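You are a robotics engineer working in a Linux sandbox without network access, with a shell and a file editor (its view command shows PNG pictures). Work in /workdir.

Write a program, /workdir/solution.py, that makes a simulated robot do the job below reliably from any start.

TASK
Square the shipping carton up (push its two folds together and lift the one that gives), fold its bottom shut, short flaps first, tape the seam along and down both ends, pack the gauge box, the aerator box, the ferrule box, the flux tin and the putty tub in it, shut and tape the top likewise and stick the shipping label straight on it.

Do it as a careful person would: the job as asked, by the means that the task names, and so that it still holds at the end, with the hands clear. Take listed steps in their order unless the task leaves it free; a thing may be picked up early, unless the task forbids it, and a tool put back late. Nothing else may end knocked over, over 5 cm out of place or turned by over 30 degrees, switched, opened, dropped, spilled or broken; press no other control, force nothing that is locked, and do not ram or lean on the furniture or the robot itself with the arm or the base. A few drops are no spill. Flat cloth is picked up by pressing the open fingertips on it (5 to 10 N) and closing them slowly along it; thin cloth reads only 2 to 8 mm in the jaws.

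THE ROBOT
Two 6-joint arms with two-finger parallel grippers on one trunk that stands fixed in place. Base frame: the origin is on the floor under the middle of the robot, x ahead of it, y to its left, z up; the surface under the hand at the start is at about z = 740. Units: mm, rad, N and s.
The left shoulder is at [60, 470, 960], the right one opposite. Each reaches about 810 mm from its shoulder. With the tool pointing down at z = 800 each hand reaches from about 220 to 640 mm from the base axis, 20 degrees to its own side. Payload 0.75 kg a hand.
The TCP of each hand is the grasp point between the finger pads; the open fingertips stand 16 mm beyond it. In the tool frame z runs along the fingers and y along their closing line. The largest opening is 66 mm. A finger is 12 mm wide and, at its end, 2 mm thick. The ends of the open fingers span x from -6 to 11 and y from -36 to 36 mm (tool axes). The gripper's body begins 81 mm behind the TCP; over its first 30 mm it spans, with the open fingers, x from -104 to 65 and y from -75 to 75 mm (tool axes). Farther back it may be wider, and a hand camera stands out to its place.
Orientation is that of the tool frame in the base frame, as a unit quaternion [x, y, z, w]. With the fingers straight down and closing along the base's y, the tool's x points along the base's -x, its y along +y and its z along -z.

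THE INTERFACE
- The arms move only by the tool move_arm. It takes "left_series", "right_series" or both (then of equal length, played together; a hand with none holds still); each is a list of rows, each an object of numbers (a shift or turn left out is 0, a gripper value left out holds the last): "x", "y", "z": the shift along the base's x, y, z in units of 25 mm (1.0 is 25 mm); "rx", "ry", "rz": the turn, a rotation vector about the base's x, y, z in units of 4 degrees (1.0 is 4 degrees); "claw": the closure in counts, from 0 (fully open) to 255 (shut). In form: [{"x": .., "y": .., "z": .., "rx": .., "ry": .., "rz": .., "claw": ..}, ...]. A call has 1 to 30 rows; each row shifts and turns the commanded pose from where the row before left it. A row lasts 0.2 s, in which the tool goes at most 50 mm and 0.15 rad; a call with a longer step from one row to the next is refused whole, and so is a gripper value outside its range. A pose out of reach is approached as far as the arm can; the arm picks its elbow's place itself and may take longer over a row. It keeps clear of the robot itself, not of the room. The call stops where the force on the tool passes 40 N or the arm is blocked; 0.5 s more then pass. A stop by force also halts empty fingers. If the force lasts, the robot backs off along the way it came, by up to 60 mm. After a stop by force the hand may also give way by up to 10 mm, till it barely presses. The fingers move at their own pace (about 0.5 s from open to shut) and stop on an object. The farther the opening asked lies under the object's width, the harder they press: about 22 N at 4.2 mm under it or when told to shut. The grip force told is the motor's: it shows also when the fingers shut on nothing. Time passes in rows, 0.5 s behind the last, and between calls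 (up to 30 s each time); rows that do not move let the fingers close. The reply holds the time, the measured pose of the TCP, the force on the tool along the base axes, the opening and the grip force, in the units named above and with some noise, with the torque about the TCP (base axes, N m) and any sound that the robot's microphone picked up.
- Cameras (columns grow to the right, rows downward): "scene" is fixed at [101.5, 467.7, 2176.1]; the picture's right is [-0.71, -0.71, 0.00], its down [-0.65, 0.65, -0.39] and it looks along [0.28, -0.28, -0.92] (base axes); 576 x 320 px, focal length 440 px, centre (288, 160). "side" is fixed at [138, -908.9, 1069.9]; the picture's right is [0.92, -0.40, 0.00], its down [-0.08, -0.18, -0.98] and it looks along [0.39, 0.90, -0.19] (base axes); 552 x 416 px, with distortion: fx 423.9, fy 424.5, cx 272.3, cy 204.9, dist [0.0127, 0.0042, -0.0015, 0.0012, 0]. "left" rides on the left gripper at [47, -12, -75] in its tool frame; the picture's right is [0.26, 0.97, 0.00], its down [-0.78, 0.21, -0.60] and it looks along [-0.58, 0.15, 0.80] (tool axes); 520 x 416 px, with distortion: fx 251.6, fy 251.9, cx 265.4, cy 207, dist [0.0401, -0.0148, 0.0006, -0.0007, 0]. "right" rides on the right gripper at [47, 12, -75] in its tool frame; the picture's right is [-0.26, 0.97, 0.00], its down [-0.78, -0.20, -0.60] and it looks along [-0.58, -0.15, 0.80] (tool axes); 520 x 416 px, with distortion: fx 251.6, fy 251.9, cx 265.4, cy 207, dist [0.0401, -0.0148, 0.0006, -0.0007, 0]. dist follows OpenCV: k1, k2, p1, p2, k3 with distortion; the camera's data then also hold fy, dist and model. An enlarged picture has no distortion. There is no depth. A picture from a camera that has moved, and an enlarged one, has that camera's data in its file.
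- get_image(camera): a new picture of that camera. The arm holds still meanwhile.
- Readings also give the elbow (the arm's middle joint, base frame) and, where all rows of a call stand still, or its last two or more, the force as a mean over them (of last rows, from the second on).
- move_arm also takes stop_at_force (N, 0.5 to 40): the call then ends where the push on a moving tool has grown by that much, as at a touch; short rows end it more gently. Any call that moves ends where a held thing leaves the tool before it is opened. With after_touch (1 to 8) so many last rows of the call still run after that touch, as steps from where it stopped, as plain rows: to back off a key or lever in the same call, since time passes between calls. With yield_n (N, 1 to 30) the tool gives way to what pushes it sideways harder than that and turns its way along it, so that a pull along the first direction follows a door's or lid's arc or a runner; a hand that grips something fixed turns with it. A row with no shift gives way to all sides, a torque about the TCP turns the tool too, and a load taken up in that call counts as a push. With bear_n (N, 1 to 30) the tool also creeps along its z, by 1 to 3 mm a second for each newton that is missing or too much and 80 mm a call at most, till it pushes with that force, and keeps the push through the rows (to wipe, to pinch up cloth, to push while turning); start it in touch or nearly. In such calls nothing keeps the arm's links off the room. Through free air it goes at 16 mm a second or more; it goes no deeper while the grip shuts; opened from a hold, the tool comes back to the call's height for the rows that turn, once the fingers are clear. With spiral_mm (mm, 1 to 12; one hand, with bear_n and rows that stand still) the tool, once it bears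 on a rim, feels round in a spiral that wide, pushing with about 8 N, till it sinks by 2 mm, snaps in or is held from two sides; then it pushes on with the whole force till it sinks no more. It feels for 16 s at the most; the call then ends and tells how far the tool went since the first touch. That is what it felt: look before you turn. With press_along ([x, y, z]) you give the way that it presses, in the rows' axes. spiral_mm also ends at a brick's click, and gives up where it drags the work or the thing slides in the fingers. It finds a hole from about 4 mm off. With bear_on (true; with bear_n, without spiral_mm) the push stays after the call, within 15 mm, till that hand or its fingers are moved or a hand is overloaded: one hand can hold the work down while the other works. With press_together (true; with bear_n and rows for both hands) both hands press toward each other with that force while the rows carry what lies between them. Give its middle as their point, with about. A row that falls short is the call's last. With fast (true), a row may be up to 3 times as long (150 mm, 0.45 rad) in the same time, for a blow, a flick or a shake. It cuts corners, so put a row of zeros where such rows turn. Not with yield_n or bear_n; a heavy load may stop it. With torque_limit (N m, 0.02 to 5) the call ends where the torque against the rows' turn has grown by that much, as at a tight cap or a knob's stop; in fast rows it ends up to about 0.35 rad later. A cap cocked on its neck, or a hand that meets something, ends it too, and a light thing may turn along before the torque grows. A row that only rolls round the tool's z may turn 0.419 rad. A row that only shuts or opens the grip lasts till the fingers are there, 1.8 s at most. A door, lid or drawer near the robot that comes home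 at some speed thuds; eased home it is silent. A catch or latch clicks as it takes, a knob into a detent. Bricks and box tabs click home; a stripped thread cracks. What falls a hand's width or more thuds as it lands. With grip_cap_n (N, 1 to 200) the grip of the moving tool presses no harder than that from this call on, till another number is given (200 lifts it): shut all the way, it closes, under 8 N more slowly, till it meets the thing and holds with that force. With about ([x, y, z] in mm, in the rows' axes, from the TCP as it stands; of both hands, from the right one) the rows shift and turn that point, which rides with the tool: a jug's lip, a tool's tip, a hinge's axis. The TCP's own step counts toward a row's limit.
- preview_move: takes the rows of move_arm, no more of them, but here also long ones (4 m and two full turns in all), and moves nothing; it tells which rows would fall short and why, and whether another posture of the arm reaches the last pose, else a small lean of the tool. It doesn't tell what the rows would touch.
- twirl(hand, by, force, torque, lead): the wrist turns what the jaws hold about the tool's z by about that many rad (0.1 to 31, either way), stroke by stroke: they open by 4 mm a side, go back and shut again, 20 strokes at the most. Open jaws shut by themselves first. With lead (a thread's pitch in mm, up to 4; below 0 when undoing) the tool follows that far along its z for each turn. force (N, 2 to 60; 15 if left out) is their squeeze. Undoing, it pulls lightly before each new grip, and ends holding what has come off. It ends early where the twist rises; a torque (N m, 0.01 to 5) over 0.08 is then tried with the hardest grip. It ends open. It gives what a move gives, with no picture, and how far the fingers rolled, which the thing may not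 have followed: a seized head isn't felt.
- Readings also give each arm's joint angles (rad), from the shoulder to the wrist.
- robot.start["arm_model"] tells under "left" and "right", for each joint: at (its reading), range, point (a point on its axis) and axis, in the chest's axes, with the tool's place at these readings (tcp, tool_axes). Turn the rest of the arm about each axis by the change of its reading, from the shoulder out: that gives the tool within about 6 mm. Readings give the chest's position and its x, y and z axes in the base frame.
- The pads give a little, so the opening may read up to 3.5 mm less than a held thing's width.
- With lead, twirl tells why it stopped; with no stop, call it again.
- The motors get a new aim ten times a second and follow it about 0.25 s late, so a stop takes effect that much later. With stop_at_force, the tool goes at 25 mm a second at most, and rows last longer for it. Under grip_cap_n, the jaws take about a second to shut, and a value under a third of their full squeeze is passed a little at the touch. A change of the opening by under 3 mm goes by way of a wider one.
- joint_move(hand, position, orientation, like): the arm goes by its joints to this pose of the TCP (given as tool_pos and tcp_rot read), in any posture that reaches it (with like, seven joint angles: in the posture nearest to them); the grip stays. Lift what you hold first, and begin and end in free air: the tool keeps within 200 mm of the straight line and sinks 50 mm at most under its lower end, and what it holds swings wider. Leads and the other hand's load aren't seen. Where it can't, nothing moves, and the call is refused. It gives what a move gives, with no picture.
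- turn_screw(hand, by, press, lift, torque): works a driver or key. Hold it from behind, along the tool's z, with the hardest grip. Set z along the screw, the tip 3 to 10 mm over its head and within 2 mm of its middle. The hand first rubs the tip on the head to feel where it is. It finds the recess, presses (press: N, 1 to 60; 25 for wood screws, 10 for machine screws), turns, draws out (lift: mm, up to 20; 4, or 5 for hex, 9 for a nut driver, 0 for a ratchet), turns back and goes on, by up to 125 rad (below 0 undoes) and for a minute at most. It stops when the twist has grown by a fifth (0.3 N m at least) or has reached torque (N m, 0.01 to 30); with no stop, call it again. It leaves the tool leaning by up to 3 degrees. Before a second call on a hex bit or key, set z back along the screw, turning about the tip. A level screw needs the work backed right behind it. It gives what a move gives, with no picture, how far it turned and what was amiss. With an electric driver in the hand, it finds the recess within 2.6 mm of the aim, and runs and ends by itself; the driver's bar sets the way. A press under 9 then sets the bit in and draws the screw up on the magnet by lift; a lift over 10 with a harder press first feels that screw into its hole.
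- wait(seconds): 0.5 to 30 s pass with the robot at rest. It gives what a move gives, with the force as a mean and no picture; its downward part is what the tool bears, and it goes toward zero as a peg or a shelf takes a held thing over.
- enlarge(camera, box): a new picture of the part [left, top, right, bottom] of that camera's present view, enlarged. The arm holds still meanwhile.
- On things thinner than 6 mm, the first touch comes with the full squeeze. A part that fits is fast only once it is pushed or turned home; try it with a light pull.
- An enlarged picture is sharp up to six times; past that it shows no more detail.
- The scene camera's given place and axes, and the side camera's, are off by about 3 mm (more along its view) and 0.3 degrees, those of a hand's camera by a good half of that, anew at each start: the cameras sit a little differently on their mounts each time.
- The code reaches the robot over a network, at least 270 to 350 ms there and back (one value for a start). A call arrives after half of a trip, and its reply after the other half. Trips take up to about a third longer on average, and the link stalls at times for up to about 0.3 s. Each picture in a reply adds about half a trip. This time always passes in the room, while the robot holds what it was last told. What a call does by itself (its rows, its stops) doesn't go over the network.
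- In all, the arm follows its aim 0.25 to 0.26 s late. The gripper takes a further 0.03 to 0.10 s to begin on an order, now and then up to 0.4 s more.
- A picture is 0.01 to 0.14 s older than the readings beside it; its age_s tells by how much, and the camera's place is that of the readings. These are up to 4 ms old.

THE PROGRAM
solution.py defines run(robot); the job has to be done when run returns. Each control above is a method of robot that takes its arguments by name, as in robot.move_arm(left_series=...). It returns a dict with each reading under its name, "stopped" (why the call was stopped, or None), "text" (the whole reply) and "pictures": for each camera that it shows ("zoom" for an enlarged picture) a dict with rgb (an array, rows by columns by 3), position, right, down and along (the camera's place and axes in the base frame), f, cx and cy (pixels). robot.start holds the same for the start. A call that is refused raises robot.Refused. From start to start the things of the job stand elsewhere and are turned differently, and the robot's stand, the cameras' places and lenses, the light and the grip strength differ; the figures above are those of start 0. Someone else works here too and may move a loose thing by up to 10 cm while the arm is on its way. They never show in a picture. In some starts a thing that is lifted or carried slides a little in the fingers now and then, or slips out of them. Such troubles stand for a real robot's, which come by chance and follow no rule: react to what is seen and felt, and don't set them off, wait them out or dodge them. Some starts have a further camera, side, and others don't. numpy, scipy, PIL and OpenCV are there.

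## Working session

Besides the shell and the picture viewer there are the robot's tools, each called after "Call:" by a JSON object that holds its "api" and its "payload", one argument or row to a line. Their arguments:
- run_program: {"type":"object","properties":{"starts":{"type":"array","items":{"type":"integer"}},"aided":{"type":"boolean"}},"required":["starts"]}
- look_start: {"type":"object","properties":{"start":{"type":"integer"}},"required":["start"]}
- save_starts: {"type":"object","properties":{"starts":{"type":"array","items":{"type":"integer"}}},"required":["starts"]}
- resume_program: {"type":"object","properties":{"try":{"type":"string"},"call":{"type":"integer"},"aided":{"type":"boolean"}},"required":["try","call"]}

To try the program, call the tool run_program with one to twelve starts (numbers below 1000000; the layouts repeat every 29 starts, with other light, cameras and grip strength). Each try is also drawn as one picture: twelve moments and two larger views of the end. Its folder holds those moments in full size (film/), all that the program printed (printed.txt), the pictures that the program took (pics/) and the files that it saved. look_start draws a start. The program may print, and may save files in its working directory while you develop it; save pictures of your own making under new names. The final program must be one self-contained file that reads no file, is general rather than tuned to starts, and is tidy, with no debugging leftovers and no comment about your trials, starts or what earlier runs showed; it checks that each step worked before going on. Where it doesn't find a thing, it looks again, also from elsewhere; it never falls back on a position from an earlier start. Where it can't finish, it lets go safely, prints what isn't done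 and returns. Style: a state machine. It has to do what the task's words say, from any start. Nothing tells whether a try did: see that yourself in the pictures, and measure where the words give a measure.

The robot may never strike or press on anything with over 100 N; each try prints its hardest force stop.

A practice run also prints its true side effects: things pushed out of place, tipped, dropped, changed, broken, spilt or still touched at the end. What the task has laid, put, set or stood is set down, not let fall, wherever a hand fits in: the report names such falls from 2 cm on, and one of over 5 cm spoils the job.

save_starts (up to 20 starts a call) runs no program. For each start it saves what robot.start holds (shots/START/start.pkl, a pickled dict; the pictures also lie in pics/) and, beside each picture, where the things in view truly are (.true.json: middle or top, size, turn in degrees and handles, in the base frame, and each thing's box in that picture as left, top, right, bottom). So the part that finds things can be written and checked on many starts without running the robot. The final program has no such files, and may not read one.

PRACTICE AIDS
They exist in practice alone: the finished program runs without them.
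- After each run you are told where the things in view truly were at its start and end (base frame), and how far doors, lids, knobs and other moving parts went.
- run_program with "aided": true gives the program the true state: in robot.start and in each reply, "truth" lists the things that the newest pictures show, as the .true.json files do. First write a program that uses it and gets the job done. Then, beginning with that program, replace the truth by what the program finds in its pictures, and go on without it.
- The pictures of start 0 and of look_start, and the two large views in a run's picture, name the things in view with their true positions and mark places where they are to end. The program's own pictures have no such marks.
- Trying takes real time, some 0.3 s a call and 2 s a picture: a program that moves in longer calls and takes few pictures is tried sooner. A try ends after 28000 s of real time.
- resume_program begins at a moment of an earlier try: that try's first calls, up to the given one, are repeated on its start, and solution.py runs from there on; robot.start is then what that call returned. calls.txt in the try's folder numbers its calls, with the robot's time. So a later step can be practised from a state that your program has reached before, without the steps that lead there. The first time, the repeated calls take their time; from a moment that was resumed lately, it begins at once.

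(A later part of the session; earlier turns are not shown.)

```bash
cd /workdir && cat fin/g_items.py; cat ld.py sm.sh lg.sh ed.py
```

```text
# ---------------------------------------------------------------- the five items

PACKING_PLACE = Frame(vec(390, 50, TABLE), 0)
FLOOR = TABLE + 2 * BOARD
# Where each item goes in the carton (along, across, height of its foot); the hand's body has to fit between the flaps.
SLOTS = {'gauge box': (-40, 33, 0), 'aerator box': (30, 38, 0), 'ferrule box': (30, -33, 0),
         'putty tub': (-40, -42, 0), 'flux tin': (-40, 33, 36)}
Grasp = namedtuple('Grasp', 'R cost')   # the hand's orientation in the item's axes


class Packing:
    """Sets the items aside, where the left hand reaches them from straight above, and later into the carton."""

    PADS = vec(2, 0, 8)
    LEEWAY = 14   # of the jaws' opening on an item, which may lie askew in them
    REACH = 578   # of the left hand pointing down, from its shoulder

    def __init__(self, rig, eye):
        self.rig, self.eye = rig, eye
        self.foot = dict.fromkeys(ITEMS, TABLE)   # the height that each item stands at
        self.extent = None                        # the least x and the most y at which the table is known to bear an item
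        self.verge = 285                          # the y from which on an item is out of the way; less if room is short
        self.holding, self.packed = {}, []
        self.failed = []                          # items with the grasps that missed them

    def place(self, name):
        return self.eye.things[name].frame(self.foot[name])

    def item(self, name):
        """An item as it lies now."""
        item, lie = ITEMS[name], round(self.eye.things[name].x[3])
        return Item(item.colour, item.size[list(LIES[lie])], item.round and not lie)

    def take_down(self, name, at, tumbled=False):
        thing = self.eye.things[name]
        self.foot[name] = at.origin[2]
        thing.become(lying_item(ITEMS[name], at.origin[2]), (*at.origin[:2], at.yaw, thing.x[3]), thing.spread)
        if tumbled:
            thing.spread, thing.turns = (10, 10, 8, 0.01), range(0, 180, 10)
            thing.others = [(lie,) for lie in range(len(LIES) - ITEMS[name].round)]
        self.eye.enter_up(name)

    def hand(self, name, at, R, back=0, up=0, gap=None):
        R = rot(Z, at.yaw) @ R
        return touch(at.at(0, 0, self.item(name).size[2] - 8 + up) - back * R[:, 2], R, self.PADS, gap=gap)

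    def grasps(self, name, slanting):
        """The hand straight above an item; or also tilted, rolled and askew, to reach farther."""
        item = self.item(name)
        tilts = (0, 15, -15, 30, -30, 42, -42, 52, -52) if slanting else (0,)
        rolls = (0, 14, -14, 26, -26) if slanting and not item.round else (0,)
        skews = (0, 15, -15) if slanting and not item.round and item.size[1] < 50 else (0,)
        found = []
        for yaw, tilt, roll, skew in itertools.product(range(0, 360, 30 if item.round else 180), tilts, rolls, skews):
            R = rot(Z, yaw + skew) @ rot(X, roll) @ rot(Y, tilt) @ aim(-Z, x=X)
            misses = sum(other == name and angle(R, tried) < 5 for other, tried in self.failed)
            found.append(Grasp(R, abs(tilt) / 600 + abs(skew) / 200 + abs(roll) / 150 + 0.1 * max(misses - 1, 0)))
        return sorted(found, key=lambda grasp: grasp.cost)

    def approach(self, name, at, R):
        gap = min(OPEN, self.item(name).size[1] + 22)
        return [self.hand(name, at, R, 40, 60, gap), self.hand(name, at, R, 15, 25, gap), self.hand(name, at, R, gap=gap)]

    def choose(self, h, name, slanting):
        """The mark of the best grasp, above zero if it can be done, and that grasp."""
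        best = -9, -9, None
        for R, cost in self.grasps(name, slanting):
            if best[0] > 0.12 - cost / 3:
                break
            mark = self.rig.rate(h, self.approach(name, self.place(name), R), (name, 'table'), 4)[0]
            best = max(best, (min(mark, 0.12) - cost / 3 - (mark < 0), mark, R), key=lambda entry: entry[0])
        return best[1:]

    def pick(self, h, name, slanting):
        """Lifts an item; tells whether the hand could get at it."""
        rig, eye = self.rig, self.eye
        seen = False
        for attempt in range(4):
            if not seen:
                eye.find(name)
            expected, (mark, R) = self.place(name), self.choose(h, name, slanting)
            if mark < -0.05:
                return False
            rig.enter(h, self.approach(name, expected, R))
            rig.settle(h, rounds=1)
            rig.wait(0.5)
            seen = eye.glance(name, h, 25)
            if (seen or attempt == 2) and self.place(name).apart(expected, 40) < 15:
                break
        else:
            raise Trouble(f'the {name} does not keep its place')
        _, over, down = self.approach(name, self.place(name), R)
        rig.go(h, over, step=20)
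        rig.settle(h)
        rig.go(h, down, step=8, still=1)
        rig.settle(h, rounds=1)
        if rig.arm[h].miss()[2] < -10 or not rig.clasp(h, self.item(name).size[1], self.LEEWAY):
            self.failed.append((name, R))
            rig.grip({h: OPEN})
            rig.go(h, shifted(down, 90 * Z)._replace(gap=None))
            raise Trouble(f'the fingers missed the {name}')
        at, size = self.place(name), self.item(name).size
        if not self.item(name).round:
            R = aim(R[:, 2] * (1, 0, 1), y=Y * R[1, 1])   # the jaws line a box up
        self.holding[h] = name, R
        rig.room.pop(name, None)
        reach = size[0] / 2 - size[2] / 2
        centres = [(self.PADS + vec(k * reach, 0, 8 - size[2] / 2) @ R) for k in (-1, 0, 1)]
        rig.arm[h].held, rig.arm[h].weight = (np.column_stack([centres, [max(size[1:]) / 2] * 3]),), 1.0
        rig.go(h, shifted(down, 70 * Z)._replace(gap=None), step=15)
        self.check(h)
        return True

    def has(self, h):
        """Whether a hand holds an item; one that has slipped out is written off."""
        if h in self.holding and not self.rig.holds(h, self.item(self.holding[h][0]).size[1], self.LEEWAY):
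            name = self.holding.pop(h)[0]
            self.rig.arm[h].let_go()
            self.take_down(name, Frame(level(self.rig.arm[h].pose().p, TABLE), 0), tumbled=True)
        return h in self.holding

    def check(self, h):
        name = self.holding[h][0]
        if not self.has(h):
            raise Trouble(f'the {name} has slipped out of the fingers')

    def put(self, h, at, *way):
        """Sets the held item down at a place, by way of some poses, and goes back that way."""
        rig, (name, R) = self.rig, self.holding[h]
        rig.go(h, *way, self.hand(name, at, R, up=22), step=15)
        rig.settle(h)
        self.check(h)
        rig.go(h, self.hand(name, at, R, up=0.5), step=6, still=2)
        rig.grip({h: min(OPEN, self.item(name).size[1] + 9)})
        del self.holding[h]
        rig.arm[h].let_go()
        self.take_down(name, at)
        rig.go(h, self.hand(name, at, R, 10, 25), *way[::-1], step=20, must=False)

    def handy(self, p, spare=0):
        """Whether a place is under the left hand and, till the carton stands, off the ground that it needs."""
        aside = p[1] >= min(self.verge, 825 - p[0]) + spare or not self.flat()
        return aside and norm((p - shoulder(LEFT))[:2]) <= self.REACH - spare

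    def flat(self):
        return self.eye.things['carton'].shape is lying_carton

    def spots(self, name):
        """Free and handy places for an item, the best first."""
        near, left = self.extent
        size, boxes = self.item(name).size, self.rig.obstacles((name, 'table', 'trunk'))
        outline = CIRCLE[::2] if self.item(name).round else np.array([[i, j, 0] for i in (-1, -0.5, 0, 0.5, 1) for j in (-1, 0, 1)])
        found = []
        for x, y, yaw in itertools.product(np.arange(near, 640, 8), np.arange(max(left, 292), 190, -12), (90, 0)):
            at = Frame(vec(x, y, TABLE), yaw)
            if self.handy(at.origin, 6):
                points = at.at(0, 0, 3) + (outline * size * (0.5, 0.5, 0)) @ rot(Z, yaw).T
                room = min(distance(points, box).min() for box in boxes)
                found.append((min(room, 22) - 0.03 * x + 0.03 * min(y, 360) - 3 * (yaw == 0), room, at))
        return [at for _, room, at in sorted(found, key=lambda entry: -entry[0]) if room > 4]

    def relays(self, h):
        """Places on the flat carton, from which the left hand can take an item anew."""
        carton, best = self.eye.things['carton'].frame(), vec(390, 20 if h == RIGHT else 150, TABLE)
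        on = [Frame(carton.at(i, j, 13), yaw) for i in range(-70, 200, 30) for j in (-60, -20, 20) for yaw in (50, 0, 90)]
        return sorted(on, key=lambda at: norm(at.origin - best))

    def lay_down(self, h):
        """Puts what a hand holds at a handy place; else on the flat carton, or back where it was."""
        rig, (name, R) = self.rig, self.holding[h]
        spots = (self.spots(name) if h == LEFT else []) + (self.relays(h) if self.flat() and self.foot[name] == TABLE else [])
        held, rig.arm[h].held = rig.arm[h].held, ()
        turned = (Frame(at.origin, at.yaw + turn) for at in spots for turn in range(0, 360, 45 if self.item(name).round else 180))
        plans = ((at, [self.hand(name, at, R, up=up, gap=self.item(name).size[1] + 9) for up in (70, 0)]) for at in turned)
        at = next((at for at, plan in plans if rig.rate(h, plan, ('table',), 4)[0] > 0.02), self.place(name))
        rig.arm[h].held = held
        high = self.hand(name, at, R, up=75)
        rig.travel(h, rig.rate(h, [high, self.hand(name, at, R)])[1])
        self.put(h, at, high)
        if h == RIGHT:
            self.eye.rest(RIGHT)

    def empty_hands(self):
        for h in SIDES:
            if self.has(h):
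                self.lay_down(h)

    def drag(self, name):
        """Draws an item nearer with the fingertips on top of it, the way that has most room."""
        rig, at, size = self.rig, self.place(name), self.item(name).size
        boxes, straight = rig.obstacles((name, 'table', 'trunk')), bearing(at.origin - shoulder(LEFT))
        room = lambda way: min(distance(at.at(0, 0, 4) - np.outer((35, 70), way), box).min() for box in boxes)
        out, way = heading(straight), max((heading(straight + k) for k in (0, -25, 25, -50, 50)), key=lambda k: min(room(k), 45))

        def plan(dip):
            pose = lambda back, up, force=0: touch(at.at(0, 0, size[2] + up) - back * way, lean(out, dip), (5, 0, 16), -force * Z, 20)
            return [pose(0, 70), pose(0, 15), pose(0, 0, 5), pose(75, 0, 5), pose(75, 60)]

        plans = [plan(dip) for dip in (55, 45, 35)]
        _, over, down, nearer, up = plans[rig.enter(LEFT, *plans, but=(name, 'table'))]
        rig.go(LEFT, over, step=15)
        rig.settle(LEFT)
        rig.go(LEFT, down, nearer, up, step=8)
        self.take_down(name, Frame(at.origin - 70 * way, at.yaw))
        self.eye.rest(LEFT)

    def fetch(self, name):
        """Brings an item to a handy place, or nearer to one; the right hand passes on what is out of the left's reach."""
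        got = self.pick(LEFT, name, True)
        if not got and self.flat() and self.pick(RIGHT, name, True):
            self.lay_down(RIGHT)
            got = self.pick(LEFT, name, True)
        if got:
            self.lay_down(LEFT)
        else:
            self.drag(name)

    def clear(self, lane):
        """Moves aside the items that are in the carton's way or in a hand's lane, and the far ones that there is room for."""
        self.empty_hands()
        places = np.array([self.eye.find(name).origin for name in ITEMS])
        self.extent = self.extent or (min(places[:, 0].min(), STANDING_PLACE.origin[0] - 40), places[:, 1].max() + 30)
        self.rig.room['lane'] = [lane]
        far = lambda name: self.place(name).origin[0] > 600
        for _ in range(3 * len(ITEMS)):
            astray = [name for name in ITEMS if not self.handy(self.place(name).origin) or self.foot[name] > TABLE
                      or distance(self.eye.things[name].points(), lane).min() < 0]
            astray = [name for name in astray if not far(name) or self.spots(name)]
            if not astray:
                break
            name = min(astray, key=lambda name: (far(name), norm(self.place(name).origin - shoulder(LEFT))))
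            if self.spots(name):
                self.fetch(name)
            else:
                self.verge = max(self.verge - 30, 195)
        del self.rig.room['lane']
        if astray:
            raise Trouble('the items do not stay where they are put')

    def next_item(self):
        """The one in the hand, else one that the hand gets at from straight above; the one that goes on top comes last."""
        if self.has(LEFT) and self.holding[LEFT][1][2, 2] < -0.99:
            return self.holding[LEFT][0]
        self.empty_hands()
        left = [name for name in SLOTS if name not in self.packed]
        return next((name for name in left[:-1] if self.choose(LEFT, name, False)[0] > 0), left[0])

    def inside(self, name):
        """Whether an item has fallen into the carton: it is seen there, or it fell there and is seen nowhere else."""
        within = lambda: np.all(np.abs(self.eye.things['carton'].frame().of(self.place(name).origin)[:2]) < (END, SIDE))
        if within():
            self.eye.rest(*SIDES)
            self.eye.glance(name, SCENE, 380, True)
        return within()

    def pack(self, name):
        rig, (i, j, z) = self.rig, SLOTS[name]
        if z:   # on the lower of the two items that it has room on
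            under = min(('gauge box', 'putty tub'), key=lambda other: self.item(other).size[2])
            i, j, z = *SLOTS[under][:2], self.item(under).size[2]
        if not self.has(LEFT):
            if self.inside(name):
                self.packed.append(name)
                rig.room.pop(name, None)
                return
            if not self.pick(LEFT, name, False):
                self.fetch(name)
                return
        carton = self.eye.find('carton')
        R = self.holding[LEFT][1]
        yaw = carton.yaw + math.copysign(90, j) - bearing(R[:, 0])
        at = Frame(carton.at(i, j, FLOOR - TABLE + z), yaw)
        way = [self.hand(name, Frame(carton.at(*over), yaw), R) for over in
               ((min(0.4 * i, 0) - 5, max(0.6 * j, -5) + 5, 205), (0.8 * i, 0.8 * j, FLOOR - TABLE + z + 48))]
        rig.enter(LEFT, way + [self.hand(name, at, R)])
        self.check(LEFT)
        self.eye.confirm()
        rig.settle(LEFT, rounds=1)
        self.put(LEFT, at, *way)
        self.packed.append(name)
        rig.room.pop(name)
"""load(run, call) -> the job as it was at that mark, with the present code"""
exec(open('/workdir/vl.py').read())
import types
_m = sys.modules['_sol'] = types.ModuleType('_sol')
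FACT = {'standing_carton': standing_carton, 'solid': solid, 'lying_item': lying_item}
class Made:
    def __call__(s, x): return FACT[s.name](*s.a)(x)
for n, c in list(globals().items()):
    if isinstance(c, (type, types.FunctionType)): setattr(_m, n, c)
def load(run, call):
    M = pickle.load(open(f'/workdir/runs/{run}/marks.pkl', 'rb')); k = [k for k in M if k.endswith(f'@{call}')][0]
    job, n, T = pickle.loads(M[k]); return job, T
#!/bin/bash
# sm.sh run : states, results and troubles
for f in /workdir/runs/$1*/log.txt; do echo; echo "#### $f"; awk '/^== /{n=$2} /^## (TROUBLE|RESULT|ROLL|[a-z_]+ >)/{print n": "substr($0,4)}' $f | grep -E "${2:-.}" | sed -E 's/ cpu[0-9m]+//; s/, / /g; s/\.0//g; s/np.int64//g; s/np.float64//g; s/array//g; s/\. / /g; s/ +/ /g' | cut -c1-${3:-190}; done
#!/bin/bash
# lg.sh run from to : log lines of those calls
awk -v a=$2 -v b=$3 '/^== /{n=$2} n>=a && n<=b' /workdir/runs/$1/log.txt | grep -v '^## fit' | sed -E 's/\. / /g; s/\.\]/]/g; s/\[ +/[/g; s/ +/ /g; s/move_arm //; s/ trim\[-?0 -?0 -?0\]//; s/ push\[-?0 -?0 -?0\]//' | { [ -z "$Q" ] && sed -E 's/ q\[.*//' || cat; } | awk '/^== /{printf "\n%s",substr($0,4);next}{printf " |%s",substr($0,1,230)}'; echo
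def sub(f,a,b):
    f='/workdir/fin/'+f; s=open(f).read(); assert s.count(a)==1,(f,a,s.count(a)); open(f,'w').write(s.replace(a,b))
def cut(f,a,b,new):
    f='/workdir/fin/'+f; s=open(f).read(); i=s.index(a); j=s.index(b,i) if b else len(s); open(f,'w').write(s[:i]+new+s[j:])
```

```bash
cd /workdir && cat fin/b_kin.py; for r in 149 153; do grep -E "MARK turn|TROUBLE turn" runs/069_start$r/log.txt | cut -c1-200; done; grep -h "^## inspect > turn" runs/06[89]*/log.txt | cut -c1-100
```

```text
# ---------------------------------------------------------------- the arm's shape and joints (rad)

UPPER, UPPER_BEND, FORE, HAND = 305.9, 0.1974, 300.0, 199.7
Q_MIN = vec(-3.054, -1.815, 0.035, -3.054, -1.833, -3.054)
Q_MAX = vec(3.054, 1.222, 3.107, 3.054, 2.199, 3.054)
TRUNK = upright((0, 0, 412), 0, (318, 1200, 824))
# Balls (x, y, z, radius) that fill a finger, from its pad outward, and the rest of the hand.
FINGER_BALLS = np.array([[2.5, 1, 10, 6], [1, 2, -12, 13], [0, 4, -46, 25]], float)
HAND_BALLS = np.array([[x, y, -85, 17] for x in (-14, 14) for y in (-58, -29, 0, 29, 58)]
                      + [[0, 0, -125, 35], [0, 0, -165, 35], [0, 0, -200, 42],
                         [-55, 0, -107, 27], [-90, 0, -107, 40], [47, 0, -78, 22]], float)


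def shoulder(h):
    return vec(60, 470 * SIGN[h], 960)


def about_y(a):
    c, s = math.cos(a), math.sin(a)
    return np.array([[c, 0, s], [0, 1, 0], [-s, 0, c]])


def about_z(a):
    c, s = math.cos(a), math.sin(a)
    return np.array([[c, -s, 0], [s, c, 0], [0, 0, 1]])


def forward(h, q):
    """The TCP, the tool's orientation, the joints' axes and a point on each of them."""
    m, s = -SIGN[h], shoulder(h)
    A = about_z(m * q[0])
    elbow = s + A @ about_y(q[1] + UPPER_BEND)[:, 2] * UPPER
    B = A @ about_y(q[1] + q[2])
    wrist = elbow + B[:, 2] * FORE
    C = B @ about_z(m * q[3])
    R = C @ about_y(q[4]) @ about_z(m * q[5])
    axes = np.array([m * Z, A[:, 1], A[:, 1], m * B[:, 2], C[:, 1], m * R[:, 2]])
    return wrist + R[:, 2] * HAND, R, axes, np.array([s, s, elbow, wrist, wrist, wrist])


def postures(h, pose):
    """The two sets of joint angles for a pose; the arm is stretched where the pose is too far."""
    m = -SIGN[h]
    w = pose.p - pose.R[:, 2] * HAND - shoulder(h)
    d = min(max(norm(w), 60), UPPER + FORE - 0.5)
    yaw, slope = math.atan2(w[1], w[0]), math.atan2(math.hypot(w[0], w[1]), w[2])
    upper = slope - math.acos((d * d + UPPER ** 2 - FORE ** 2) / (2 * d * UPPER))
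    fore = slope + math.acos((d * d + FORE ** 2 - UPPER ** 2) / (2 * d * FORE))
    W = (about_z(yaw) @ about_y(fore)).T @ pose.R
    return [vec(m * yaw, upper - UPPER_BEND, fore - upper + UPPER_BEND, m * math.atan2(k * W[1, 2], k * W[0, 2]),
                k * math.acos(min(max(W[2, 2], -1), 1)), m * math.atan2(k * W[2, 1], -k * W[2, 0])) for k in (1, -1)]


def posture_near(h, pose, q):
    return min((q + wrap(k - q, 2 * math.pi) for k in postures(h, pose)), key=lambda k: np.abs(k - q).sum())


def slack(q):
    """How far a posture is from the joints' ends, a stretched elbow and a straight wrist."""
    return min((q - Q_MIN).min(), (Q_MAX - q).min(), abs(q[4]) - 0.1, q[2] - 0.45)


def trace(h, poses, q):
    """The postures, from one near q on, that lead the hand through the poses."""
    found = [posture_near(h, poses[0], q)]
    for a, b in zip(poses, poses[1:]):
        n = 1 + int(max(norm(b.p - a.p) / 40, angle(a.R, b.R) / 10))
        for i in range(1, n + 1):
            found.append(posture_near(h, b if i == n else blend(a, b, i / n), found[-1]))
    return found


def between(a, b):
    """Postures in small steps from a to b, but for one long step in which the wrist passes through straight."""
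    if a[4] * b[4] < 0:
        middle = a + (b - a) * a[4] / (a[4] - b[4])
        before, after = (np.r_[middle[:4], math.copysign(0.35, k[4]), middle[5]] for k in (a, b))
        return between(a, before) + [after] + between(after, b)
    n = math.ceil(max(np.abs(b - a)[:3].max() / 0.07, np.abs(b - a).max() / 0.1))
    return [a + (b - a) * i / n for i in range(1, n + 1)]


def ease(way):
    """The least slack along a list of postures; below zero where the arm cannot follow it."""
    swing = np.abs(np.diff(way, axis=0)).max(initial=0)
    return min(min(map(slack, way)), 0.9 - swing)


def hand_balls(pose, gap, held=()):
    fingers = [(FINGER_BALLS + vec(0, gap / 2, 0, 0)) * vec(1, side, 1, 1) for side in (1, -1)]
    balls = np.vstack([*fingers, HAND_BALLS, *held])
    return np.column_stack([pose.p + balls[:, :3] @ pose.R.T, balls[:, 3]])


def arm_balls(h, q, gap, held=()):
    p, R, _, joints = forward(h, q)
    forearm = [[*(joints[2] * t + joints[3] * (1 - t)), 38] for t in (0.2, 0.4, 0.6, 0.8, 1.0)]
    return np.vstack([hand_balls(Pose(p, R), gap, held), forearm])


def clearance(balls, boxes, others=None):
    """The least distance of balls from boxes and from other balls."""
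    least = min([(distance(balls[:, :3], box) - balls[:, 3]).min() for box in boxes], default=1000.0)
    if others is not None:
        apart = np.linalg.norm(balls[:, None, :3] - others[:, :3], axis=2) - balls[:, 3:] - others[:, 3]
        least = min(least, apart.min())
    return least

## MARK turn@468
## TROUBLE turn the right arm has no good way to do the next move bb=91 fb=91 ft=1 lb=96 lw=90 rb=97 [[342.0, -126.0, 876.0], -35.0, 90]
## MARK turn@474
## TROUBLE turn the right arm has no good way to do the next move bb=91 fb=91 ft=1 lb=96 lw=90 rb=97 [[342.0, -126.0, 876.0], -35.0, 90]
## MARK turn@479
## TROUBLE turn the right arm has no good way to do the next move bb=91 fb=91 ft=1 lb=96 lw=90 rb=97 [[342.0, -126.0, 876.0], -35.0, 90]
## MARK turn@484
## TROUBLE turn the right arm has no good way to do the next move bb=91 fb=91 ft=1 lb=96 lw=90 rb=97 [[342.0, -126.0, 876.0], -35.0, 90]
## MARK turn@489
## TROUBLE turn the right arm has no good way to do the next move bb=91 fb=91 ft=1 lb=96 lw=90 rb=97 [[342.0, -126.0, 876.0], -35.0, 90]
## MARK turn@494
## TROUBLE turn the right arm has no good way to do the next move bb=91 fb=91 ft=1 lb=96 lw=90 rb=97 [[342.0, -126.0, 876.0], -35.0, 90]
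## MARK turn@371
## TROUBLE turn the right arm has no good way to do the next move bb=91 fb=91 ft=1 lb=96 lt=1 lw=90 rb=99 [[314.0, -136.0, 876.0], -34.0, 90]
## MARK turn@379
## TROUBLE turn the right arm has no good way to do the next move bb=91 fb=91 ft=1 lb=96 lt=1 lw=90 rb=99 [[314.0, -136.0, 876.0], -34.0, 90]
## MARK turn@388
## TROUBLE turn the right arm has no good way to do the next move bb=91 fb=91 ft=1 lb=96 lt=1 lw=90 rb=99 [[314.0, -136.0, 876.0], -34.0, 90]
## MARK turn@397
## TROUBLE turn the right arm has no good way to do the next move bb=91 fb=91 ft=1 lb=96 lt=1 lw=90 rb=99 [[314.0, -136.0, 876.0], -34.0, 90]
## MARK turn@407
## TROUBLE turn the right arm has no good way to do the next move bb=91 fb=91 ft=1 lb=96 lt=1 lw=90 rb=99 [[314.0, -136.0, 876.0], -34.0, 90]
## MARK turn@416
## TROUBLE turn the right arm has no good way to do the next move bb=91 fb=91 ft=1 lb=96 lt=1 lw=90 rb=99 [[314.0, -136.0, 876.0], -34.0, 90]
## inspect > turn cpu0m167 06:49 [361, -77, -29, 88, 90, 86, 86, 90] bb=90 bt=1 fb=90 lb=94 lw=88 rb
## inspect > turn cpu1m176 06:49 [380, -73, -21, 90, 90, 90, 88, 90] bb=90 bt=1 fb=90 lb=92 lw=88 rb
## inspect > turn cpu1m170 06:46 [386, -64, -24, 87, 82, 84, 87, 90] bb=90 bt=2 fb=90 lb=94 lw=88 rb
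## inspect > turn cpu1m166 06:47 [375, -59, -23, 88, 90, 88, 87, 90] bb=90 bt=2 fb=90 lb=93 lw=88 rb
## inspect > turn cpu1m166 06:46 [382, -62, -23, 88, 90, 88, 88, 90] bb=90 fb=90 lb=96 lw=88 rb=96 [
## inspect > turn cpu0m160 06:49 [414, -49, -30, 89, 86, 86, 87, 88] bb=90 bt=1 fb=90 lb=93 lw=89 rb
## inspect > turn cpu1m164 06:50 [387, -66, -22, 88, 88, 90, 90, 90] bb=90 fb=90 lb=94 lw=88 rb=91 [
## inspect > turn cpu0m166 06:47 [373, -54, -29, 88, 88, 90, 75, 86] bb=90 bt=-1 fb=90 lb=94 lw=88 r
## inspect > turn cpu0m166 06:50 [417, -58, -31, 89, 90, 94, 87, 82] bb=90 fb=90 lb=94 lw=90 rb=94 [
## inspect > turn cpu1m171 06:47 [368, -70, -30, 89, 90, 90, 88, 90] bb=90 fb=90 ft=1 lb=94 lw=88 rb
## inspect > turn cpu1m171 06:56 [385, -50, -22, 87, 90, 84, 90, 88] bb=90 bt=1 fb=90 ft=1 lb=96 lw=
## inspect > turn cpu1m169 08:05 [379, -60, -23, 87, 90, 90, 87, 82] bb=90 fb=90 lb=92 lw=88 rb=99 [
## inspect > turn cpu1m164 08:13 [382, -62, -23, 88, 88, 90, 90, 89] bb=90 bt=1 fb=90 lb=94 lw=88 rb
## inspect > turn cpu1m171 08:01 [383, -50, -23, 87, 90, 89, 90, 89] bb=91 bt=2 fb=90 lb=93 lw=88 rb
## inspect > turn cpu1m170 08:02 [382, -61, -23, 88, 88, 84, 85, 89] bb=90 bt=-1 fb=90 lb=95 lw=88 r
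## inspect > turn cpu1m168 08:04 [353, -67, -29, 88, 90, 88, 87, 80] bb=90 fb=90 lb=95 lw=88 rb=97 [
## inspect > turn cpu1m177 08:07 [391, -50, -35, 90, 88, 84, 90, 88] bb=91 fb=91 ft=1 lb=96 lw=90 rb
## inspect > turn cpu1m173 08:03 [374, -66, -26, 88, 90, 86, 87, 90] bb=90 fb=90 ft=1 lb=95 lw=88 rb
## inspect > turn cpu1m163 08:02 [357, -61, -33, 89, 91, 90, 88, 90] bb=91 fb=91 ft=1 lb=96 lt=1 lw=
## inspect > turn cpu1m165 08:03 [383, -59, -19, 88, 90, 88, 87, 90] bb=90 bt=1 fb=90 lb=96 lw=88 rb
## inspect > turn cpu1m173 08:04 [382, -57, -21, 87, 90, 85, 90, 91] bb=90 bt=2 fb=90 lb=93 lw=88 rb
## inspect > turn cpu1m173 08:03 [388, -63, -21, 88, 90, 91, 90, 90] bb=90 bt=1 fb=90 lb=92 lw=88 rb
```

```bash
cd /workdir && cat fin/f_eye.py fin/d_things.py
```

```text
# ---------------------------------------------------------------- looking for things

SCENE = 'scene'
CAMERA = vec(47, 0, -75)   # a hand's camera, in the tool's axes
RESTS = (vec(215, 400, 1000), vec(200, 190, 960))
LOOKOUTS = [vec(x, y, TABLE) for x in (400, 620) for y in (-450, -150, 150, 400)]


def remounted(camera, by):
    return Pose(camera.p + camera.R @ by[:3], camera.R @ spin(np.radians(by[3:])))


class Thing:
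    """What a thing looks like, and the numbers of its shape: as last seen, or as expected till it is found."""

    def __init__(self, name, colours, shape, x, spread, turns, bulk=None):
        self.name, self.colours, self.turns, self.found = name, colours, turns, False
        self.become(shape, x, spread, bulk)

    def become(self, shape, x, spread, bulk=None, others=()):
        """others: what else the numbers after its place and heading may be."""
        self.shape, self.x, self.spread, self.bulk, self.others = shape, np.array(x, float), spread, bulk or shape, others

    def frame(self, z=TABLE):
        return Frame(level(self.x, z), self.x[2])

    def points(self):
        return np.vstack(self.shape(self.x))

    def paint(self, picture, card=0.0):
        """The picture as it is to be read for this thing, and how far each pixel may belong to it; card: the carton's pixels."""
        share, scale = picture.share(*self.colours), min(float(picture.scale(self.points().mean(0))), 2.5)
        disc = lambda radius: cv2.getStructuringElement(cv2.MORPH_ELLIPSE, (2 * math.ceil(radius * scale) + 1,) * 2)
        if self.name not in ('carton', 'gun'):   # there is print on it
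            if self.name != 'label':
                near = cv2.dilate(cv2.morphologyEx(share, cv2.MORPH_OPEN, disc(1)), disc(30)) * (1 - card)
                share = np.minimum(share + near * picture.share('white' if self.name in ITEMS else 'brown'), 1)
            share = cv2.morphologyEx(share, cv2.MORPH_CLOSE, disc(5 if self.name == 'signboard' else 2.5))
        if self.name == 'label':   # what is dark round it is its feeder, not an arm
            picture = copy.copy(picture)
            picture.dark = 0 * picture.dark
        return picture, share


class Eye:
    """Finds things. All places are as the scene camera has them; the arms are calibrated to agree."""

    def __init__(self, rig):
        self.rig = rig
        self.lens = {name: Picture(data) for name, data in rig.robot.start['pictures'].items()}
        self.table = {}   # its tint and lightness in each camera
        self.gauge(SCENE, self.lens[SCENE], vec(480, 0), 300)
        self.mount = {h: np.zeros(6) for h in SIDES}   # how a hand's camera sits off its given place
        tool = rig.arm[RIGHT].reading
        self.seat = Pose((self.lens[RIGHT].reported.p - tool.p) @ tool.R, tool.R.T @ self.lens[RIGHT].reported.R)
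        self.things = {thing.name: thing for thing in (
            Thing('carton', ('brown',), lying_carton, (450, 0, -90, 2), (20, 20, 5, 0.1), range(-45, 46, 5)),
            Thing('signboard', ('white',), signboard, (700, 0, 0), (30, 30, 8), range(-32, 33, 8)),
            Thing('gun', ('orange', 'red'), lying_gun, (400, -450, 0), (20, 20, 8), range(-180, 180, 10), gun_bulk),
            Thing('label', ('white',), solid(LABEL, TABLE + FEEDER[2]), (650, -380, 0), (20, 20, 8), range(-56, 57, 8), feeder),
            *(Thing(name, (item.colour,), lying_item(item), (480, 230, 0, 0), (10, 10, 0.01 if item.round else 8, 0.01),
                    [0] if item.round else range(0, 180, 10)) for name, item in ITEMS.items()))}

    def gauge(self, camera, picture, middle, reach):
        grey = picture.grey(middle, reach)
        self.table[camera] = grey, picture.lightness(grey, middle, reach, 105.0)

    def camera(self, h, picture, error=None, mount=None):
        """Where a hand's camera truly was."""
        return remounted(self.rig.arm[h].correct(picture.reported, picture.joints, error),
                         self.mount[h] if mount is None else mount)

    def look(self, camera, points, margin):
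        """A new picture; that of the scene camera is enlarged round the points."""
        lens = self.lens[camera]
        low, high = np.zeros(2), lens.size
        if camera == SCENE:
            pixels = lens.pixel(np.vstack([points + margin * heading(a) for a in range(0, 360, 45)]))
            low = np.clip(pixels.min(0), 0, lens.size - 60)
            high = np.clip(pixels.max(0), low + 60, lens.size)
        box = [int(k) for k in (*low, *high)]
        picture = Picture(self.rig.call('enlarge', camera=camera, box=box)['pictures']['zoom'])
        middle, reach = points.mean(0), max(np.ptp(points, axis=0).max() / 2 + margin, 150)
        if camera in SIDES:
            picture.joints = self.rig.arm[camera].joints
            picture.camera = self.camera(camera, picture)
        if camera not in self.table:
            self.gauge(camera, picture, middle, reach)
        grey, usual = self.table[camera]
        picture.develop(grey, min(max(picture.lightness(grey, middle, reach, usual), 0.7 * usual), 1.15 * usual))
        if camera == SCENE:
            picture.screen(np.vstack([arm.balls() for arm in self.rig.arm.values()]))
        return picture

    def match(self, picture, thing, reach, turns):
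        """The best fit of a thing within reach of its last place, if it is a good one."""
        cover = lambda other: picture.cover(other.shape(other.x)) if other.found else 0.0
        picture, share = thing.paint(picture, cover(self.things['carton']) if thing.name == 'signboard' else 0.0)
        for name in ('signboard', 'gun'):
            if thing.name not in (name, 'carton'):
                share = share * (1 - cover(self.things[name]))
        size = np.ptp(thing.points(), axis=0).max()
        cell, best = 3 if size < 150 else 5, Fit(thing.x, 0.0, 1.0)
        worth = lambda found: found.match * found.seen + 0.45 * (1 - found.seen)
        for rest in (thing.x[3:], *thing.others):
            mark, x = search(picture, share, thing.shape, np.r_[thing.x[:3], rest], reach, turns, cell)
            found = fit(picture, share, thing.shape, x, thing.spread, (2.5 * cell, 6, 4, 3))
            if mark > 0.3 and found.seen > 0.38 and worth(found) > worth(best) + 0.03:
                best = found
            if best.match > 0.85 and best.seen > 0.5:
                break
        return best if best.match > (0.42 if thing.name in (*ITEMS, 'signboard') else 0.6) else None

    def spot(self, name, picture, reach, anew=False):
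        """Tells whether a picture shows the thing, and takes down where."""
        thing = self.things[name]
        anew = anew or not thing.found or len(thing.turns) == 1
        found = self.match(picture, thing, reach, thing.turns if anew else range(-24, 25, 4))
        if found:
            thing.x, thing.found = found.x, True
            self.enter_up(name)
        return bool(found)

    def enter_up(self, name):
        thing = self.things[name]
        self.rig.room[name] = [bounds(part) for part in thing.bulk(thing.x)]

    def glance(self, name, camera, reach, anew=False):
        return self.spot(name, self.look(camera, self.things[name].points(), reach + 20), reach, anew)

    def find(self, name):
        """Looks for a thing: in the scene, again with the arms out of the way, and then from the hands."""
        thing, rig = self.things[name], self.rig
        if thing.found and self.glance(name, SCENE, 40):
            return thing.frame()
        free = [h for h in SIDES if not rig.arm[h].held]
        for rest in RESTS:
            self.rest(*free, where=rest)
            if self.glance(name, SCENE, 130 if thing.found and rest is RESTS[0] else 380, True):
                return thing.frame()
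        for target in [thing.points().mean(0)] * thing.found + sorted(LOOKOUTS, key=lambda p: norm(p[:2] - thing.x[:2])):
            for h in free:
                views = self.views(h, target) if target[1] * SIGN[h] > -200 else []
                if views:
                    rig.travel(h, min(views, key=lambda q: np.abs(q - rig.arm[h].q).sum()))
                    rig.wait(0.5)
                    thing.x[:2] = target[:2]
                    seen = self.glance(name, h, 200, True)
                    self.rest(h)
                    if seen:
                        return thing.frame()
                    break
        raise Trouble(f'the {name} is nowhere to be seen')

    def confirm(self):
        """Looks again, with the hands over it, whether the carton has been moved meanwhile."""
        thing = self.things['carton']
        as_it_was = copy.copy(thing)
        as_it_was.others, as_it_was.spread = (), (*thing.spread[:3], *[0.3] * (len(thing.x) - 3))
        found = self.match(self.look(SCENE, thing.points(), 140), as_it_was, 120, range(-24, 25, 4))
        if found and Frame(level(found.x, TABLE), found.x[2]).apart(thing.frame()) > 14:
            raise Trouble('the carton is no longer where it was')

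    def peer(self, h, target, facing):
        """A picture of a point of a wall from a hand's camera, or None if the arm has no view of it."""
        rig = self.rig
        views = self.views(h, target, 230, (40, 52), bearing(-facing) + vec(0, 25, -25))
        if not views:
            return None
        rig.travel(h, min(views, key=lambda q: np.abs(q - rig.arm[h].q).sum()), OPEN)
        rig.wait(0.5)
        return self.look(h, target[None], 100)

    def rest(self, *hands, where=RESTS[0]):
        """Takes hands out of the scene camera's view of the table."""
        for h in hands:
            p = where * vec(1, SIGN[h], 1)
            if norm(self.rig.arm[h].goal.p - p) > 20:
                self.rig.enter(h, *([Pose(p, aim(-Z, x=side * Y))] for side in (1, -1)))

    def views(self, h, target, away=330, tilts=(12, 28, 42), azimuths=range(0, 360, 45)):
        """Postures in which a hand's camera sees a point from above it."""
        found, boxes, other = [], self.rig.obstacles(), self.rig.arm[OTHER[h]].balls()
        for tilt, azimuth, roll in itertools.product(tilts, azimuths, range(0, 360, 60)):
            way = heading(azimuth) * sin(tilt) - Z * cos(tilt)
            pose = touch(target - away * way, aim(way, x=heading(roll)) @ rot(Y, 22), CAMERA)
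            found += [q for q in postures(h, pose)[:1] if slack(q) > 0.2 and clearance(arm_balls(h, q, OPEN), boxes, other) > away / 7]
        return found

    def calibrate(self, h):
        """Finds how far an arm's readings are off, from varied views of the flat carton and of what lies beside it."""
        rig, carton = self.rig, self.things['carton']
        before = self.find('carton')
        beside = [thing.points().mean(0) for thing in self.things.values()
                  if thing.found and thing.name in (ITEMS if h == LEFT else ('gun', 'label'))]
        chosen, pictures = [], []
        for target, count in ((carton.points().mean(0), 5), (np.mean(beside or [carton.points().mean(0)], 0), 3)):
            views = np.array(self.views(h, target))
            for _ in range(count):
                apart = [np.linalg.norm(views - q, axis=1) for q, _ in chosen or [(rig.arm[h].q, None)]]
                chosen.append((views[np.min(apart, 0).argmax()], count == 5))
        while chosen:
            chosen.sort(key=lambda view: -np.abs(view[0] - rig.arm[h].q).max())
            q, centred = chosen.pop()
            rig.travel(h, q, OPEN)
            rig.wait(0.5)
            pictures.append((self.look(h, carton.points(), 100), centred))
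        self.rest(h)
        if self.find('carton').apart(before) > 5:
            raise Trouble('the carton was moved during the calibration')
        self.adjust(h, pictures)

    def adjust(self, h, pictures):
        """Fits the errors of an arm and of its camera so that the pictures show the things where they are."""
        carton, arm = self.things['carton'], self.rig.arm[h]
        things = [thing for thing in self.things.values() if thing.found and thing.name != 'signboard']
        shapes = {thing: thing.shape(thing.x) for thing in things}
        painted = {(p, thing): thing.paint(p) for p, _ in pictures for thing in things
                   if thing is carton or p.shows(p.pixel(thing.points().mean(0)))}
        edges = {}
        for p in (p for p, centred in pictures if centred):
            x = search(*painted[p, carton], carton.shape, carton.x, 70, range(-12, 13, 3), 5)[1]
            x = fit(*painted[p, carton], carton.shape, x, carton.spread, (16, 12)).x
            edges[p, carton] = outline(*painted[p, carton], carton.shape(x), 14)[0]

        def errors(k):
            cameras = {p: self.camera(h, p, k[:9], k[9:15]) for p, _ in pictures}
            shapes[carton] = carton.shape(carton.x + vec(0, 0, k[15], 0))
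            return np.concatenate([misfit(p, found, shapes[thing], cameras[p]) for (p, thing), found in edges.items()]) / 2

        spread = vec(*[2.5] * 6, 8, 8, 4, *[1.5] * 3, *[0.2] * 3, 0.4)
        e = solve(errors, 0 * spread, 0 * spread, spread, 15, 4)
        for reach in (12, 8, 6, 4, 3):
            for (p, thing), (shown, share) in painted.items():
                p.camera = shown.camera = self.camera(h, p, e[:9], e[9:15])
                if (p, thing) in edges or reach < 10:
                    edges[p, thing] = outline(shown, share, shapes[thing], reach)[0]
            e = solve(errors, e, 0 * e, spread, reach / 6)
        if len(errors(e)) < 500 or np.median(np.abs(errors(e))) > 0.6:
            raise Trouble(f'the views from the {h} hand do not agree')
        arm.recalibrate(e[:9])
        self.mount[h] = e[9:15]

    def held_gun(self, axes, grip):
        """The roller's place and the gun's axes in the right tool's, if it was gripped with these axes at this point."""
        picture = self.look(RIGHT, np.array([level(self.rig.arm[RIGHT].goal.p, TABLE)]), 200)
        picture.camera = remounted(self.seat, self.mount[RIGHT])
        shares, spread = (picture.share('red'), picture.share('orange')), vec(8, 1.5, 5, 3, 8, 3)

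        def seat(x):
            R = axes @ spin(np.radians(x[3:]))
            return R @ (x[:3] - grip), R

        fits = []
        for droop, twist in itertools.product((2, 12, 22, 32), (0, -5)):
            x = expected = vec(0, -twist / 3, 0, 0, droop, twist)
            for reach in (10, 8, 6, 4, 3, 2):
                edges = [outline(picture, share, [part], reach)[0] for share, part in zip(shares, gun_parts(*seat(x)))]
                errors = lambda k: np.concatenate([misfit(picture, found, [part])
                                                   for found, part in zip(edges, gun_parts(*seat(k)))])
                x = solve(errors, x, expected, spread, reach / 4)
            fits.append((np.clip(1 - np.abs(errors(x)), 0, 1).sum(), x))
        mark, x = max(fits, key=lambda found: found[0])
        if mark < 20:
            raise Trouble('the tape gun is not to be seen in the fingers')
        handle, R = seat(x)
        return handle + R @ ROLLER, R

# ---------------------------------------------------------------- the things of the job

LONG, SHORT, FLAP, BOARD = 240.0, 170.0, 85.0, 3.5   # the carton's inner length and width, a flap's depth
LONG_WALL, SHORT_WALL = 101.0, 94.0                  # the walls' heights
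END, SIDE = (LONG + BOARD) / 2, (SHORT + BOARD) / 2  # from the carton's middle to the hinges of its flaps
RIM_ON_FLAPS, RIM_ON_BOTTOM = TABLE + FLAP + LONG_WALL, TABLE + BOARD / 2 + LONG_WALL
LABEL, FEEDER = vec(114, 76, 0.4), vec(120, 118, 75)
SIGNBOARD = vec(150, 420, 265)
ROLL, ROLLER = vec(131.5, 26, 0), vec(235, -33.5, 0)   # from the middle of the gun's handle, which points along x
HANDLE = np.vstack([vec(8, 0, 0) + CUBE * (63, *half) for half in ((11, 12), (7, 16))])
GUN_LEVEL = TABLE + 29
# Balls that fill the gun, from its roller.
GUN_BALLS = np.array([[0, 0, w, 13] for w in (-16, 0, 16)] + [[-30, 15, w, 18] for w in (-12, 12)]
                     + [[-105 + 28 * cos(a), 59.5 + 28 * sin(a), 0, 28] for a in range(0, 360, 45)]
                     + [[s, 33.5, 0, 16] for s in range(-290, -160, 30)], float)
CIRCLE = np.array([[cos(a), sin(a), z] for a in range(0, 360, 12) for z in (-1, 1)])

Item = namedtuple('Item', 'colour size round')
ITEMS = {'gauge box': Item('green', vec(78, 54, 36), False), 'aerator box': Item('blue', vec(60, 45, 30), False),
         'ferrule box': Item('purple', vec(70, 40, 28), False), 'flux tin': Item('red', vec(54, 54, 24), True),
         'putty tub': Item('yellow', vec(54, 54, 38), True)}
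LIES = ((0, 1, 2), (0, 2, 1), (1, 2, 0))   # an item's own axes along, across and up: flat, on its side, on its end


class Frame:
    """A place with a heading: u runs along it, v to the left of it."""

    def __init__(self, origin, yaw):
        self.origin, self.yaw = np.asarray(origin, float), float(yaw)
        self.u, self.v = heading(yaw), heading(yaw + 90)

    def at(self, i, j, z=0.0):
        return self.origin + i * self.u + j * self.v + z * Z

    def of(self, p):
        return (p - self.origin) @ rot(Z, self.yaw)

    def toward(self, other, t):
        return Frame(self.origin + t * (other.origin - self.origin), self.yaw + t * wrap(other.yaw - self.yaw))

    def apart(self, other, lever=120):
        """By how much a point at the lever's end differs between two frames."""
        return norm((self.origin - other.origin)[:2]) + lever * abs(math.radians(wrap(self.yaw - other.yaw)))

    def box(self, centre, size):
        return upright(self.at(*centre), self.yaw, size)


# A shape turns numbers (x, y, heading, ...) into convex parts, each given by its corners.

def carton_parts(centre, a, w, t, skew, upper, lower):
    """Long walls along a and facing w, the short ones at the skew to them; t points to the upper flaps."""
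    b, n = a * cos(skew) + w * sin(skew), w * cos(skew) - a * sin(skew)
    walls = [(-LONG / 2 * a, b, n, SHORT, SHORT_WALL), (LONG / 2 * a, b, -n, SHORT, SHORT_WALL),
             (-SHORT / 2 * b, a, -w, LONG, LONG_WALL), (SHORT / 2 * b, a, w, LONG, LONG_WALL)]
    parts = []
    for (middle, along, out, length, height), *bends in zip(walls, upper, lower):
        middle = centre + middle + BOARD / 2 * out
        parts.append(middle + CUBE @ [along * length / 2, out * BOARD / 2, t * height / 2])
        for way, bend in zip((t, -t), bends):
            d, m = way * cos(bend) - out * sin(bend), out * cos(bend) + way * sin(bend)
            parts.append(middle + way * height / 2 + d * FLAP / 2
                         + CUBE @ [along * (length / 2 - BOARD), d * FLAP / 2, m * BOARD / 2])
    return parts


def lying_carton(x):
    """x: the middle of the wall that it lies on, its heading, and how far it is opened."""
    at = Frame(level(x, TABLE + BOARD), x[2])
    return carton_parts(at.at(SHORT / 2 * cos(x[3]), 0, SHORT / 2 * sin(x[3])), at.u, Z, at.v, x[3], [0] * 4, [0] * 4)


def standing_carton(rim):
    """x: its middle, its heading, its skew, and the bends of the upper flaps at -u, +u, -v and +v."""
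    lower = [0 if rim == RIM_ON_FLAPS else 90] * 4
    return lambda x: carton_parts(level(x, rim - LONG_WALL / 2), heading(x[2]), heading(x[2] + 90), Z, x[3], x[4:], lower)


def solid(size, foot=TABLE, corners_of=CUBE):
    return lambda x: [level(x, foot + size[2] / 2) + (corners_of * size / 2) @ rot(Z, x[2]).T]


def lying_item(item, foot=TABLE):
    """x: its middle, its heading, and the number of the way that it lies in."""
    def shape(x):
        axes = list(LIES[round(x[3])])
        return solid(item.size[axes], foot, (CIRCLE if item.round else CUBE)[:, axes])(x)
    return shape


def gun_parts(handle, R):
    return [handle + HANDLE @ R.T, handle + (ROLL + CIRCLE * (53.5, 53.5, 24)) @ R.T]


def lying_gun(x):
    return gun_parts(level(x, GUN_LEVEL), rot(Z, x[2]))


def gun_bulk(x):
    return lying_gun(x) + [corners(Frame(level(x, GUN_LEVEL), x[2]).box((200, -15, 0), (100, 70, 58)))]


def feeder(x):
    return [corners(Frame(level(x, TABLE), x[2]).box((26, 0, FEEDER[2] / 2), FEEDER)), *solid(LABEL, TABLE + FEEDER[2])(x)]


def signboard(x):
    """x: the middle of its foot and the way that it leans."""
    at = Frame(level(x, TABLE), x[2])
    return [np.array([at.at(k * SIGNBOARD[0], j * SIGNBOARD[1], k * SIGNBOARD[2]) for k in (0, 1) for j in (-0.5, 0.5)])]
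```

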